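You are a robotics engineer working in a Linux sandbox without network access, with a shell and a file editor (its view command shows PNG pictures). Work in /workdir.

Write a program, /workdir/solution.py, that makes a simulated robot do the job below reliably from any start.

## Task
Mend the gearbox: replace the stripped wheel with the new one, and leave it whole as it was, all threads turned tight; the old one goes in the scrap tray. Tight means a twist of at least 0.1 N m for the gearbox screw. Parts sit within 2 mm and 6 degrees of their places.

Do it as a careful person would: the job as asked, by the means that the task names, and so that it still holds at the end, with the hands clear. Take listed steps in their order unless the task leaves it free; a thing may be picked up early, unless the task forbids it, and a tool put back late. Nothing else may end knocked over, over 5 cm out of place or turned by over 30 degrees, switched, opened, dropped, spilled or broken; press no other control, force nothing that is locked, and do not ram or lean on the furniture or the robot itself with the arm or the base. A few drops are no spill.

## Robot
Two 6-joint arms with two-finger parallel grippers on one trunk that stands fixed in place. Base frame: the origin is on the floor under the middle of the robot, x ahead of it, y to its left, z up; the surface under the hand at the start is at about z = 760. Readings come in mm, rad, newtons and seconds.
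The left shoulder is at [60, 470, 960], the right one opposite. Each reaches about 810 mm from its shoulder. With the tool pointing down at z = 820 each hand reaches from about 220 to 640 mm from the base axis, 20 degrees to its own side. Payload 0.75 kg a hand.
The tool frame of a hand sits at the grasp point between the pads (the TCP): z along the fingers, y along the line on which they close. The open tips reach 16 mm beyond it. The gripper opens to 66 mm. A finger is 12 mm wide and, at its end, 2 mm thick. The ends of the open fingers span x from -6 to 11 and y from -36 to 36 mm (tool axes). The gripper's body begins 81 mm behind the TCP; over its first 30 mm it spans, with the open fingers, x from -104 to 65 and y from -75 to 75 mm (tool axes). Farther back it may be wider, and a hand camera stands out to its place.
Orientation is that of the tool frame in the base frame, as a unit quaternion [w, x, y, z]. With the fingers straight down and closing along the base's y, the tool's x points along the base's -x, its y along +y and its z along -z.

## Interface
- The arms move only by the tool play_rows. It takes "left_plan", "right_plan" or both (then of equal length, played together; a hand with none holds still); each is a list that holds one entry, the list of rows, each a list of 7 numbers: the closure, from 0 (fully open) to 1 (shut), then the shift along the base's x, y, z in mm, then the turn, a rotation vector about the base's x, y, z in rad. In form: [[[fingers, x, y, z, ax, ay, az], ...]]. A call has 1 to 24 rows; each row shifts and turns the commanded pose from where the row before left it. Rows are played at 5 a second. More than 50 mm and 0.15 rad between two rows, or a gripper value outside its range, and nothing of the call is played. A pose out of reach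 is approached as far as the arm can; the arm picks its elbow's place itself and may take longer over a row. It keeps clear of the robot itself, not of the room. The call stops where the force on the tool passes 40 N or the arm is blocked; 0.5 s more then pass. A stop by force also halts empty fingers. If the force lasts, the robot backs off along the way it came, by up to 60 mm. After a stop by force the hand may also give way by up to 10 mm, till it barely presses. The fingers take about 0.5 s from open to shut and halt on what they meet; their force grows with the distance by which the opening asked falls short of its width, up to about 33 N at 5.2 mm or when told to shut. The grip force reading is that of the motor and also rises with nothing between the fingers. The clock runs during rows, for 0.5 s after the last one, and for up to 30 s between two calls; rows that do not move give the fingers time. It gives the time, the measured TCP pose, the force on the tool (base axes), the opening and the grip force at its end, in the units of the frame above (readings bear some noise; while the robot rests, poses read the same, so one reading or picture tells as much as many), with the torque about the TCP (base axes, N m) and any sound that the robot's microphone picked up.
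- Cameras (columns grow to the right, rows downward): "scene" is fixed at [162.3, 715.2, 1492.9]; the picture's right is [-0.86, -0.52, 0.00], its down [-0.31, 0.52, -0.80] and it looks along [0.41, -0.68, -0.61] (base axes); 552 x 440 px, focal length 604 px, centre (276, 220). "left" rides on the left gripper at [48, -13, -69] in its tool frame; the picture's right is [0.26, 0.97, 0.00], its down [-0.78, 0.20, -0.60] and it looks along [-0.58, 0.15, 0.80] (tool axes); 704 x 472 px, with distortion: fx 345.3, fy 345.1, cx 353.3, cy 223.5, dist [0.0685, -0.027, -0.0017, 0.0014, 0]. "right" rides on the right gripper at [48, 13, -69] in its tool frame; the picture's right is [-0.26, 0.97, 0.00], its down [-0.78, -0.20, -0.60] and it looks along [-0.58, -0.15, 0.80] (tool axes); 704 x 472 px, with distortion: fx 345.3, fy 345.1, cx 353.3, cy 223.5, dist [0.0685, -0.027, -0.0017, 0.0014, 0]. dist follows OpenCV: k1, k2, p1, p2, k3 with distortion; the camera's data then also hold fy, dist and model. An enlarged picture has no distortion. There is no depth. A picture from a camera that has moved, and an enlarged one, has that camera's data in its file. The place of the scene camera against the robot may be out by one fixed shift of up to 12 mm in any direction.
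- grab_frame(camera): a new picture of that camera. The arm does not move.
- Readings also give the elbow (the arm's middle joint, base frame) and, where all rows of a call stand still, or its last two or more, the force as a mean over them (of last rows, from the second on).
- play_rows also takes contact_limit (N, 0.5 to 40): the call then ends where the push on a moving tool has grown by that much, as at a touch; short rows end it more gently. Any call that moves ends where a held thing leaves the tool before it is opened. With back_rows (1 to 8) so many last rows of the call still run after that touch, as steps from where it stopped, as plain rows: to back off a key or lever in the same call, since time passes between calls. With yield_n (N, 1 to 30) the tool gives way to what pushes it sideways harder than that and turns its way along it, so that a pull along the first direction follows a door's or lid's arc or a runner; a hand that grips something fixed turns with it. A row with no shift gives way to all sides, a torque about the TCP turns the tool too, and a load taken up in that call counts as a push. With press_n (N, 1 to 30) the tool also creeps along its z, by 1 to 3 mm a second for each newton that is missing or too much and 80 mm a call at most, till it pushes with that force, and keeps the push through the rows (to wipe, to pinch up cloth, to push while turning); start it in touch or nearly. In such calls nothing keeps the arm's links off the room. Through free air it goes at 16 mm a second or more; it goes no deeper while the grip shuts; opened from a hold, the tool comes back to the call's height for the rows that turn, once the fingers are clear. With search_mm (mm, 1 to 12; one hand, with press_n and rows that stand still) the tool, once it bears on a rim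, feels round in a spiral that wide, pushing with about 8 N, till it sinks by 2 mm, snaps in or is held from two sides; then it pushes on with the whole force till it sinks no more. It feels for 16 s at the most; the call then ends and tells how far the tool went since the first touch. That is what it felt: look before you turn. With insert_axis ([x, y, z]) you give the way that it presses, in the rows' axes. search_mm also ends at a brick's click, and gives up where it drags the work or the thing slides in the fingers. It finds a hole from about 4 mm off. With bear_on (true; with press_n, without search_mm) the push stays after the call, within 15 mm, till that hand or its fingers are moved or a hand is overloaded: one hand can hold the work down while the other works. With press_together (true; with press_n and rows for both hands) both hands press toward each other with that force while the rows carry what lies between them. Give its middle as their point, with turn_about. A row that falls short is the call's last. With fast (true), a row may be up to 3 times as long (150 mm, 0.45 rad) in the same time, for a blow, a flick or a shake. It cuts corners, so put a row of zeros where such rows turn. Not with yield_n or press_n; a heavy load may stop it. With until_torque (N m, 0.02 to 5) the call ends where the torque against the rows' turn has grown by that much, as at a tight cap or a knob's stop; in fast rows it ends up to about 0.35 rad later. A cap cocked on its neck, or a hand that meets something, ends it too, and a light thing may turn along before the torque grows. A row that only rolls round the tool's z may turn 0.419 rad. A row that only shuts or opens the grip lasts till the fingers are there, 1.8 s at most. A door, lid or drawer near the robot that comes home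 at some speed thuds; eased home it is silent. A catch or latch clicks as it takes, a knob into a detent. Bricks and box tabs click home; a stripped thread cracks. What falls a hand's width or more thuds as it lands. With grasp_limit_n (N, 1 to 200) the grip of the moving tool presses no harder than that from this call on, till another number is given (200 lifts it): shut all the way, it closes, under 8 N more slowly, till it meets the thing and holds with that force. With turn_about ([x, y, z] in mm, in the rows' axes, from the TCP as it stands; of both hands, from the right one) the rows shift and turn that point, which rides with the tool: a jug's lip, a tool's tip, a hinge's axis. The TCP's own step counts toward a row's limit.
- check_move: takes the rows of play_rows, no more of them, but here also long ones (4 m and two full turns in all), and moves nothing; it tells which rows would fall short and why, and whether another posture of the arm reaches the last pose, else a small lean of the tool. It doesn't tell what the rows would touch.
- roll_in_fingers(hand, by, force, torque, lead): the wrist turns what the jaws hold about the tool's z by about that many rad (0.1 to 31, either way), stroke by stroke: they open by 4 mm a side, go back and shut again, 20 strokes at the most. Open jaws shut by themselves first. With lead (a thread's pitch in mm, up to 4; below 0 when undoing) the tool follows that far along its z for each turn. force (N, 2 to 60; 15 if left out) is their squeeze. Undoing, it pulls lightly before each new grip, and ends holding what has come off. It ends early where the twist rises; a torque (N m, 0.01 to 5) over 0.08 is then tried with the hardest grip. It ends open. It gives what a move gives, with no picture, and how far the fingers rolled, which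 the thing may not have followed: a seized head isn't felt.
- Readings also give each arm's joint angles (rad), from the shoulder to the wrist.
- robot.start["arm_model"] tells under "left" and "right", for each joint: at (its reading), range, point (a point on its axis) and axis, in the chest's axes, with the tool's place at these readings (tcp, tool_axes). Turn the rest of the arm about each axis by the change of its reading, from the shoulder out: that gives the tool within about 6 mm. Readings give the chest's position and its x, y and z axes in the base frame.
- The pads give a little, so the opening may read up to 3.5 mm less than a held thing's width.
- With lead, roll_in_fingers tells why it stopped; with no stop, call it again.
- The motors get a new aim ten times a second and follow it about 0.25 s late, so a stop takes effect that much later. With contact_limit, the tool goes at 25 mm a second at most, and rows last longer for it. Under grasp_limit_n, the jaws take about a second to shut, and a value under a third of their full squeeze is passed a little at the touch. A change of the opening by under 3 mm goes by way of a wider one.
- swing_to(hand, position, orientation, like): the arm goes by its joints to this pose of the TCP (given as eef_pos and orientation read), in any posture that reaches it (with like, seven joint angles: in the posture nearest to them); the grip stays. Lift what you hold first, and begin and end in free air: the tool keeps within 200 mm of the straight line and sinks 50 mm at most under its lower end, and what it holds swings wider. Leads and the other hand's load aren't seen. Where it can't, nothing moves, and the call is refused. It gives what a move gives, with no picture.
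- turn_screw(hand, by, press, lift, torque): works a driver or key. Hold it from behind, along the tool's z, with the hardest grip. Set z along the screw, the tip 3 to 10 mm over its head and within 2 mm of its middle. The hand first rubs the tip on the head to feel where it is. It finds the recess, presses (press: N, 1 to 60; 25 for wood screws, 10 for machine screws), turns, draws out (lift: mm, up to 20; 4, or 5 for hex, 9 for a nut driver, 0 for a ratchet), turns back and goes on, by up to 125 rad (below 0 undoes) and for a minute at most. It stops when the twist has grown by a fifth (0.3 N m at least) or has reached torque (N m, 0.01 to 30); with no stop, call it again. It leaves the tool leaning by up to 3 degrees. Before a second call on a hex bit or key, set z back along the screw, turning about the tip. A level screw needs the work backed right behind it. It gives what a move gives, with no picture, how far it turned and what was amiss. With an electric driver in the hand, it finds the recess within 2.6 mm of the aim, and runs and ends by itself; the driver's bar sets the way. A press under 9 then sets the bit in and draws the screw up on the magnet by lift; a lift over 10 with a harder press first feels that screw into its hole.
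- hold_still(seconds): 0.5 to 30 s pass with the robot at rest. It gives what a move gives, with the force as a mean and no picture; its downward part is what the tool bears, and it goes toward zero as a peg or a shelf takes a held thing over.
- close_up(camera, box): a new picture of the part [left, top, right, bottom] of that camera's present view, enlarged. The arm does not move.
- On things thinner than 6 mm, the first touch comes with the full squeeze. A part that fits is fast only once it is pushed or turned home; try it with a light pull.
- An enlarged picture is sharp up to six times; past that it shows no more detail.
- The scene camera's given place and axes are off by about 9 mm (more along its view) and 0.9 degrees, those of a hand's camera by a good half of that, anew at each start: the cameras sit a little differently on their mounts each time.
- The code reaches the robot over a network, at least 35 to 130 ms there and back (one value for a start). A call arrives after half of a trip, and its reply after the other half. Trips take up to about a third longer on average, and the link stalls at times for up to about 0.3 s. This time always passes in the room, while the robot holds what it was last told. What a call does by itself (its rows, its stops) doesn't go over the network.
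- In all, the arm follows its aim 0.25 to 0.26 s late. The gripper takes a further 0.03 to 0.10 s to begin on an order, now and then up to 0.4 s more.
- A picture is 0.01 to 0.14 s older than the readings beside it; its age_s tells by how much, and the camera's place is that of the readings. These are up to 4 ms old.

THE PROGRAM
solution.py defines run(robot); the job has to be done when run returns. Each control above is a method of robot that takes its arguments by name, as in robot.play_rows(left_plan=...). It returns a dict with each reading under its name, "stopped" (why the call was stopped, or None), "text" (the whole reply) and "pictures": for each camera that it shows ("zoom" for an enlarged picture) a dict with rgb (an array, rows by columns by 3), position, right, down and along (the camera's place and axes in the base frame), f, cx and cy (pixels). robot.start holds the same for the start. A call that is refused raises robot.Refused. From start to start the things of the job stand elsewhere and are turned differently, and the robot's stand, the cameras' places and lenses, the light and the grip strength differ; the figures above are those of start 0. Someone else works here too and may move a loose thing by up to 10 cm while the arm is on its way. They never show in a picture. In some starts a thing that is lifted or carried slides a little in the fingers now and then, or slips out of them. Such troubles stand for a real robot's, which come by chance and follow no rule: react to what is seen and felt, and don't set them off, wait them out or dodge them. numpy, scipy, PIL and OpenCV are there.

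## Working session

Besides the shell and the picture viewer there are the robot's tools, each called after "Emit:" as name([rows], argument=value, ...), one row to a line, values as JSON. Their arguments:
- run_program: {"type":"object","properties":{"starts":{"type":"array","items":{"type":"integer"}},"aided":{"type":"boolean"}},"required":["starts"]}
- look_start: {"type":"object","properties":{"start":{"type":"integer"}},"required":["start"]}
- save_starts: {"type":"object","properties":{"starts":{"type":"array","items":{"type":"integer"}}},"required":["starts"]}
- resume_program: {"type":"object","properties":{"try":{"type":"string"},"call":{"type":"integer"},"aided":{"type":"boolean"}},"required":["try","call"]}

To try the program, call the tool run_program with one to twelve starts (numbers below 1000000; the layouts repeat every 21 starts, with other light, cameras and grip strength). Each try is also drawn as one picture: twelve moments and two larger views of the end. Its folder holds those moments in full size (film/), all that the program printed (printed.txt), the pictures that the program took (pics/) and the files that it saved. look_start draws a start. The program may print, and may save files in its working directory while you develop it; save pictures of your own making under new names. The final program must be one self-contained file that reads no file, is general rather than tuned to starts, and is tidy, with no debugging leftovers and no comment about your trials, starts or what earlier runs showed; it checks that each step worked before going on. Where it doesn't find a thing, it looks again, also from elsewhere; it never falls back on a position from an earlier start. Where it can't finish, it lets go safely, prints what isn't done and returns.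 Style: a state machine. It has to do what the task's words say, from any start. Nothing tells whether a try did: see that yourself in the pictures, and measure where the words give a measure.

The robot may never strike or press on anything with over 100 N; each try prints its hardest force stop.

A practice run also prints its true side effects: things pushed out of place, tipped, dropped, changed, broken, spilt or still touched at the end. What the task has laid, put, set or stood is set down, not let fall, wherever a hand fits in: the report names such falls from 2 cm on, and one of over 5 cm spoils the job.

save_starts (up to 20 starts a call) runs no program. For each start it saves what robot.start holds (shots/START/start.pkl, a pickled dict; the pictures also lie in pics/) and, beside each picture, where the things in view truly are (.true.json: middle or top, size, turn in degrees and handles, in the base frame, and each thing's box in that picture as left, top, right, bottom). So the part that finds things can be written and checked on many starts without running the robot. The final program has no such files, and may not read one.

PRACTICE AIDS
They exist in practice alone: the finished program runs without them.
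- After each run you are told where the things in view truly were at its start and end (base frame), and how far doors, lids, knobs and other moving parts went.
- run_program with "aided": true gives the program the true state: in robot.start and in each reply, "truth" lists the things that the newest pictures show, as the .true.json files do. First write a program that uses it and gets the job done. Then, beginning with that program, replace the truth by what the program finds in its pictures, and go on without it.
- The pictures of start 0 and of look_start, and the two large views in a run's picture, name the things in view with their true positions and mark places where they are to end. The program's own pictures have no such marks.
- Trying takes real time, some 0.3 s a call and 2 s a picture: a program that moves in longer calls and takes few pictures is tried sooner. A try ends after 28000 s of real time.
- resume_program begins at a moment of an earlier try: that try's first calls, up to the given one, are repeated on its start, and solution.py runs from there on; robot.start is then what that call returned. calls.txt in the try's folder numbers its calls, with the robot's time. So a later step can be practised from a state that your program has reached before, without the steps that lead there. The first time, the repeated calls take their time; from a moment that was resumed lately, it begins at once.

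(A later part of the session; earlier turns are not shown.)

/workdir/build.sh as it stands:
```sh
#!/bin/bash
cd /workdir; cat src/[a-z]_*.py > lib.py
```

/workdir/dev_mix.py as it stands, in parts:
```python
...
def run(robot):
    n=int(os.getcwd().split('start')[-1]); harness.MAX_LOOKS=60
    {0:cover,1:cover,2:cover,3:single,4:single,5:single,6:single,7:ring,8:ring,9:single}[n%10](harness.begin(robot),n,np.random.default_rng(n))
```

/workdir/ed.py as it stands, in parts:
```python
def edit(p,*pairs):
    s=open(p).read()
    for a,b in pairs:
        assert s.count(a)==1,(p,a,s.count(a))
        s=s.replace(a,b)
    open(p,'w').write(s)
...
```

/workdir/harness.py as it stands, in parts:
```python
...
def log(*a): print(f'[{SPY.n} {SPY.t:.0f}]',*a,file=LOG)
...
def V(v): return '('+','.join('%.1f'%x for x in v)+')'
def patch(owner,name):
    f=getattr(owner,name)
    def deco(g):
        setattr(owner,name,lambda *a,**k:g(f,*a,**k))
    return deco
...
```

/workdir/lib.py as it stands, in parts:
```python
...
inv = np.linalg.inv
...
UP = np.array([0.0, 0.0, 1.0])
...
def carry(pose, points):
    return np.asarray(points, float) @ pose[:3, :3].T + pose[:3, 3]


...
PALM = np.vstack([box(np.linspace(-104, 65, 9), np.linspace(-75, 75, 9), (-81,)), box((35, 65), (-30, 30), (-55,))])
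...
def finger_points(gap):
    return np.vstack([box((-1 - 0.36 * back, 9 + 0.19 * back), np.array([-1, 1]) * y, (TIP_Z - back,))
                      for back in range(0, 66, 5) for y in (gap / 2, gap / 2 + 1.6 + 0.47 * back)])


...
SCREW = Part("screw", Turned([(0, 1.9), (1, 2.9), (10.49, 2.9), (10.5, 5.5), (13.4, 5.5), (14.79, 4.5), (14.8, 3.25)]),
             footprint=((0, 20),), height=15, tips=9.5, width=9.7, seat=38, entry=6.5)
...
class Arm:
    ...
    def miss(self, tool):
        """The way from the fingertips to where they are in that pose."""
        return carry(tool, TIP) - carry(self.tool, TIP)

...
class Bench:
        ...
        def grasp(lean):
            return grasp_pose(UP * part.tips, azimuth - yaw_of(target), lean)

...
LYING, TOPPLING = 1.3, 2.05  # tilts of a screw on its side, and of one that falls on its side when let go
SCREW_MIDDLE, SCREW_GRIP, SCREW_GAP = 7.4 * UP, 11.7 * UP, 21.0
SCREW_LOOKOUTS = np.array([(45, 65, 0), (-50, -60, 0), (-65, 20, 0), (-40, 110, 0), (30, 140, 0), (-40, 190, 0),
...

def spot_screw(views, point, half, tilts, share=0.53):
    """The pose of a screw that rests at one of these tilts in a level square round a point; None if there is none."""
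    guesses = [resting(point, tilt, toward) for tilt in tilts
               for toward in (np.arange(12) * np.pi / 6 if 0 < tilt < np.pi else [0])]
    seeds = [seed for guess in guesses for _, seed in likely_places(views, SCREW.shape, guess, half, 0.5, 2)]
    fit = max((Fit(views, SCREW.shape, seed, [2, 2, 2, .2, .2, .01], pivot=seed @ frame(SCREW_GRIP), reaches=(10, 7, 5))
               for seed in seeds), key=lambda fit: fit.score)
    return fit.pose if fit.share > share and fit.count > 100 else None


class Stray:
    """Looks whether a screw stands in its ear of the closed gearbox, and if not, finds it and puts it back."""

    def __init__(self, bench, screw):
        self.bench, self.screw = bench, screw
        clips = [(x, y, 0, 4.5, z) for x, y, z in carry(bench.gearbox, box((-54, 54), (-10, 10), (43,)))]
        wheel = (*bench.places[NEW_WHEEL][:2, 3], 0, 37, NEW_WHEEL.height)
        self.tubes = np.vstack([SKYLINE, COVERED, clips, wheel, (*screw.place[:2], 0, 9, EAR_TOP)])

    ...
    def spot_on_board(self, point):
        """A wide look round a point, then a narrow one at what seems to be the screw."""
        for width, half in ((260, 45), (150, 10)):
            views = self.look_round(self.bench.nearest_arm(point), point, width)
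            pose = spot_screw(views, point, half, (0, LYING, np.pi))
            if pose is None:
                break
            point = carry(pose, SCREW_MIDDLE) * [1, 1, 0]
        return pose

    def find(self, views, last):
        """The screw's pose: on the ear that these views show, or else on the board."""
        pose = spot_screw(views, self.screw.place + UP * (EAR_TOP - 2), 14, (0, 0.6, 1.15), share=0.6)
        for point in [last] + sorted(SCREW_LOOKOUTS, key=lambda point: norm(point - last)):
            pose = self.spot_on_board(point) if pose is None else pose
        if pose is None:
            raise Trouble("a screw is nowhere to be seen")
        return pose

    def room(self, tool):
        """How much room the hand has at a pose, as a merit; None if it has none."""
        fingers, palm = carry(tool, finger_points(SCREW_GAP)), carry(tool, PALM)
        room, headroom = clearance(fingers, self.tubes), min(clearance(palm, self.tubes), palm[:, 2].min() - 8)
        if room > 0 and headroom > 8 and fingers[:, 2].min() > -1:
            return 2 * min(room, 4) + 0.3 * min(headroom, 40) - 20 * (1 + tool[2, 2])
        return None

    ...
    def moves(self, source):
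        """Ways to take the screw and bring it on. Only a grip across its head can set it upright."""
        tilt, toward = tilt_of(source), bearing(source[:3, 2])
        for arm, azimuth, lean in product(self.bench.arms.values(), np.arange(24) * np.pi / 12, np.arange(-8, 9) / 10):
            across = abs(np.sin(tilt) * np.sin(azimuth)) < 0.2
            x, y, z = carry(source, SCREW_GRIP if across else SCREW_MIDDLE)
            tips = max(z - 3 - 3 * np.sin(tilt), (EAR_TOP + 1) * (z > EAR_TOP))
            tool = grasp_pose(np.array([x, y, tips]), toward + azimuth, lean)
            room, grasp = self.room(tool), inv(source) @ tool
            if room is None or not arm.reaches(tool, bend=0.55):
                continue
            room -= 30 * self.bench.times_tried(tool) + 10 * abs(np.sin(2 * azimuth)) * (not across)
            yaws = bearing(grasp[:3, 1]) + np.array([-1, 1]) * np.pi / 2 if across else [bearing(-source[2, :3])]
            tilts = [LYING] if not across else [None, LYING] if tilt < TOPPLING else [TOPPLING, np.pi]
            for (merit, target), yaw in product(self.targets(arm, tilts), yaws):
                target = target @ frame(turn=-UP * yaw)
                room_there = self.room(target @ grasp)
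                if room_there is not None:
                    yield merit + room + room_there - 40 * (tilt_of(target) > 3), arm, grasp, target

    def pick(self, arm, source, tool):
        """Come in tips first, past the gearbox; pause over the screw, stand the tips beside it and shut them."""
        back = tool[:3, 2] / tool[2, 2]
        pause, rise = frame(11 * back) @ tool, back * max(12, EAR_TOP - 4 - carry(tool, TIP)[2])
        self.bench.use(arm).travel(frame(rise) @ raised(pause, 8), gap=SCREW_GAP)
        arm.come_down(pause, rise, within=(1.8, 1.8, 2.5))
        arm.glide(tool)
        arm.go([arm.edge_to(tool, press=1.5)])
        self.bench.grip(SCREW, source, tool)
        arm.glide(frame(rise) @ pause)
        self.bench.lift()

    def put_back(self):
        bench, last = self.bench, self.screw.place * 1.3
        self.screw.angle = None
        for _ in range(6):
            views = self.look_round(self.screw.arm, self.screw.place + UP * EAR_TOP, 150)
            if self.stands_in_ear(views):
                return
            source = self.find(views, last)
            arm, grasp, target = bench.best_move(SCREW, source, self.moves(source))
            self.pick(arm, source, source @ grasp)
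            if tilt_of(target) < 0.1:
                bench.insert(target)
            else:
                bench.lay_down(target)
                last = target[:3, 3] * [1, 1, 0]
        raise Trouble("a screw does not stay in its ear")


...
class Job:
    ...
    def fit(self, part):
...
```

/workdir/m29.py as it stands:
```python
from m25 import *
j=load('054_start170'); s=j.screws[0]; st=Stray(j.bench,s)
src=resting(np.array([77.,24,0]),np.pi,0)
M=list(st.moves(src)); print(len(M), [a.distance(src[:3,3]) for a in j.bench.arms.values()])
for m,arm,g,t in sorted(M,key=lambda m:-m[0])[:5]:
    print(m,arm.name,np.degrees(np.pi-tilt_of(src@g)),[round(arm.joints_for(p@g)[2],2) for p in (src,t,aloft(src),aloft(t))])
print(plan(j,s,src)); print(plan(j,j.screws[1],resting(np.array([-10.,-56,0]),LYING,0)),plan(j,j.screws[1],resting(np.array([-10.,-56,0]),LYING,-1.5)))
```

```bash
cd /workdir && python3 - <<'E'
from ed import *
edit('src/g_strays.py',
('def spot_screw(views, point, half, tilts, share=0.53):','def spot_screw(views, point, half, tilts, score=3):'),
('fit.share > share and fit.count > 100','fit.score > score and fit.count > 100'),
(', (0, 0.6, 1.15), share=0.6)',', (0, 0.6, 1.15))'),
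('for width, half in ((260, 45), (150, 10)):','for width, half, score in ((260, 45, -7), (150, 10, 8)):'),
('pose = spot_screw(views, point, half, (0, LYING, np.pi))','pose = spot_screw(views, point, half, (0, LYING, np.pi), score)'),
('SCREW_MIDDLE, SCREW_GRIP, SCREW_GAP = 7.4 * UP, 11.7 * UP, 21.0','SCREW_MIDDLE, SCREW_GRIP = 7.4 * UP, 11.7 * UP'),
('class Stray:','''def gap_for(grasp):
    """How wide the fingers go round a screw: wider where they close along it."""
    return 17 + 5 * abs(grasp[2, 1])


class Stray:'''),
('''    def room(self, tool):
        """How much room the hand has at a pose, as a merit; None if it has none."""
        fingers, palm = carry(tool, finger_points(SCREW_GAP)), carry(tool, PALM)
''','''    def room(self, pose, grasp):
        """How much room the hand has round a screw at a pose, as a merit; None if it has none."""
        tool = pose @ grasp
        fingers, palm = carry(tool, finger_points(gap_for(grasp))), carry(tool, PALM)
'''),
('''            room, grasp = self.room(tool), inv(source) @ tool
''','''            grasp = inv(source) @ tool
            room = self.room(source, grasp)
'''),
('self.room(target @ grasp)','self.room(target, grasp)'),
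('def pick(self, arm, source, tool):','def pick(self, arm, source, grasp):'),
('''        back = tool[:3, 2] / tool[2, 2]
''','''        tool = source @ grasp
        back = tool[:3, 2] / tool[2, 2]
'''),
('gap=SCREW_GAP','gap=gap_for(grasp)'),
('self.pick(arm, source, source @ grasp)','self.pick(arm, source, grasp)'))
s=open('harness.py').read()
s+='''@patch(Bench,'grip')
def _(f,s,part,pose,tool):
    a=s.at_work
    if part is SCREW: log('  grip screw miss',V(a.miss(tool)),'F',a.reply[a.name+'_wrist_force'],'gap',a.gap)
    try: f(s,part,pose,tool)
    finally: part is SCREW and log('  gripped gap',a.gap)
'''
open('harness.py','w').write(s)
edit('dev_mix.py',('{0:cover,1:cover,2:cover,3:single,4:single,5:single,6:single,7:ring,8:ring,9:single}','{0:cover,1:cover,2:cover,3:single,4:single,5:single,6:single,7:cover,8:single,9:cover}'))
E
./build.sh; awk 'length>120' lib.py; (python3 m29.py > /tmp/a.txt & timeout 500 python3 m25.py 150 > /tmp/b.txt 2>&1; wait); cut -c1-200 /tmp/a.txt /tmp/b.txt; W=170 ./dv.sh 054_start178 | awk -F'[][ ]' '$2>=467 && $2<=520' | sed -E 's/ lead \([^)]*\)//'
```

```text
0 [np.float64(634.4108140976988), np.float64(689.4418782992924)]
NONE
NONE NONE
150 left [28.84 45.93] dist 471
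     lying0 l29/0.5>46/-2.4
     lying90 l40/-2.1>34/1.9
     lying180 ~l17/1.9>17/1.3@(26,101 t74) l29/-1.8>46/-2.4
     lying270 ~l6/1.6>6/-0.3@(26,101 t74) l29/-1.8>46/-2.4
     up l11/-1.6>11/-1.5
     near l17/1.9>17/-1.1
     near- NONE
     lnear ~l17/1.8>17/1.3@(26,101 t74) l29/-1.8>46/-2.4
     down l29/-2.1>34/0.1@(26,102 t117) l29/-1.8>46/-2.4
     cock0 l29/-1.9>34/1.9
     cock100 l17/0.6>46/1.0
   66s
150 left [-31.42 -46.92] dist 506
     lying0 ~l17/2.7>17/-1.6@(-59,41 t74) l29/-1.5>46/2.0
     lying90 ~l23/1.7>23/2.2@(-61,39 t74) l29/1.7>46/2.0
     lying180 l29/-1.5>46/2.0
     lying270 r29/2.1>46/1.8
     up l11/2.0>11/1.7
     near l11/-0.5>11/1.3
     near- NONE
     lnear ~l17/2.5>17/-1.6@(-59,41 t74) l29/-1.5>46/2.0
     down l29/2.0>34/0.1@(26,102 t117) l29/-1.8>46/2.0
     cock0 l23/2.2>40/-1.3
     cock100 l17/0.5>46/2.0
   87s
[467 682] DROP T(-5,27,26 y-109 t25)
[467 682] ===== RING_ON
[470 684]   housing (-0.2,-0.4,-0.0 y55.2 t0.0) n154 s0.82 dev0.6
[470 684]   seated thrust ring False (-0.1,-0.3,42.6 y55.2 t0.2) n33 s0.39 dev0.4 tan T(-5,27,26 y-109 t25)
[473 687]   spot thrust ring 25 None   T(-5,27,26 y-109 t25) 0.1s
[473 687]   spot thrust ring 130 None   T(-5,27,26 y-109 t25) 0.2s
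[473 687]   spot thrust ring 130 None   T(-5,27,26 y-109 t25) 0.2s
[473 687]   slant thrust ring 130 True (-5.6,27.6,34.3 y39.6 t24.2) dir -79 n68 s0.85 dev0.0 brass T(-5,27,26 y-109 t25) 1.2s
[476 692]   slant thrust ring 20 True (-5.9,27.4,32.7 y-148.2 t15.5) dir -59 n82 s0.93 dev0.3 brass T(-5,27,26 y-109 t25) 1.2s
[476 692]   move thrust ring left lean 8 roll -0.7 -> lean 8 roll -0.0 (54.0,100.0,0.0 y101.6 t0.0) 0s
[476 692]   pick thrust ring (-5.4,25.1,29.5 y55.2 t0.0) lean 7.5 rel 8 room -0.4 52.1
[479 700]    down x1 miss (-0.1,0.8,-1.8) F [2.1, -2.4, 3.9] bend 1.31
[481 703]   picked gap 28.1 F [-0.4, 0.8, -4.7]
[484 706]   hold thrust ring True gap 28.1 (52.2,103.2,78.7 y100.7 t22.3) n47 s0.76 dev1.6 step (-0.6,0.0,-3.5,0.6,21.6,-1.3) T(53,103,71 y-62 t23)
[485 708]    down x1 miss (0.7,-1.0,2.0) F [0.6, 0.6, 3.4] bend 1.74
[487 710]   lowered 5.6 (55.8,97.3,5.6 y100.7 t0.6) F [-10.7, 6.4, 11.2] gap 28.1
[487 710] fit the thrust ring: something is in the way of the thrust ring
[491 714]   hold thrust ring True gap 28.1 (54.1,166.9,80.1 y100.3 t0.4) n46 s0.74 dev0.2 step (0.3,-0.0,-0.3,0.0,0.2,-0.0) T(54,167,80 y-63 t0)
[492 716]    down x1 miss (0.9,-0.8,-0.2) F [1.5, -0.5, 4.1] bend 1.89
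[494 718]   lowered 5.7 (56.4,165.1,5.7 y103.2 t2.1) F [-8.3, 3.8, 13.7] gap 28.1
[494 718] setting down: something is in the way of the thrust ring
[495 718]   lowered 5.6 (58.8,164.3,5.5 y104.2 t2.9) F [-6.6, 1.7, 13.4] gap 28.1
[495 718]   release thrust ring (58.8,164.3,5.5 y104.2 t2.9)
[498 724] ===== RING_ON
[502 728]   housing (-0.3,-0.3,-0.0 y55.4 t0.0) n156 s0.83 dev0.8
[502 728]   seated thrust ring False (-0.3,-0.3,43.0 y55.4 t0.4) n33 s0.38 dev0.4 tan T(60,164,0 y-59 t0)
[506 732]   spot thrust ring 25 (59.5,163.5,-0.1 y104.2 t0.4) n81 s0.94 dev0.7 brass T(60,164,0 y-59 t0) 0.1s
[506 732]   move thrust ring left lean 7 roll -0.0 -> lean 8 roll -0.0 (-36.0,220.0,0.0 y105.4 t0.0) 0s
[506 732]   pick thrust ring (59.5,163.5,-0.1 y104.2 t0.4) lean 7.1 rel 8 room 60.2 27.2
[509 738]    down x1 miss (-0.2,-0.1,-0.5) F [1.0, 0.8, 5.9] bend 1.47
[511 741]   picked gap 28.4 F [-0.6, 0.6, -4.8]
[514 743]   hold thrust ring True gap 28.4 (-32.0,215.7,78.4 y105.1 t0.5) n42 s0.61 dev0.7 step (-1.2,0.3,1.3,-0.1,-0.2,0.0) T(-34,216,80 y-58 t1)
[515 745]    down x1 miss (0.5,-0.4,0.2) F [0.9, -0.8, 3.4] bend 2.00
[517 747]   lowered -1.1 (-36.2,219.9,-1.1 y105.0 t0.2) F [-2.0, 1.3, 5.5] gap 28.4
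[517 747]   release thrust ring (-36.2,219.9,-1.1 y105.0 t0.2)
```

```bash
cd /workdir && cp dev_mix.py solution.py
```

```text
(no output)
```

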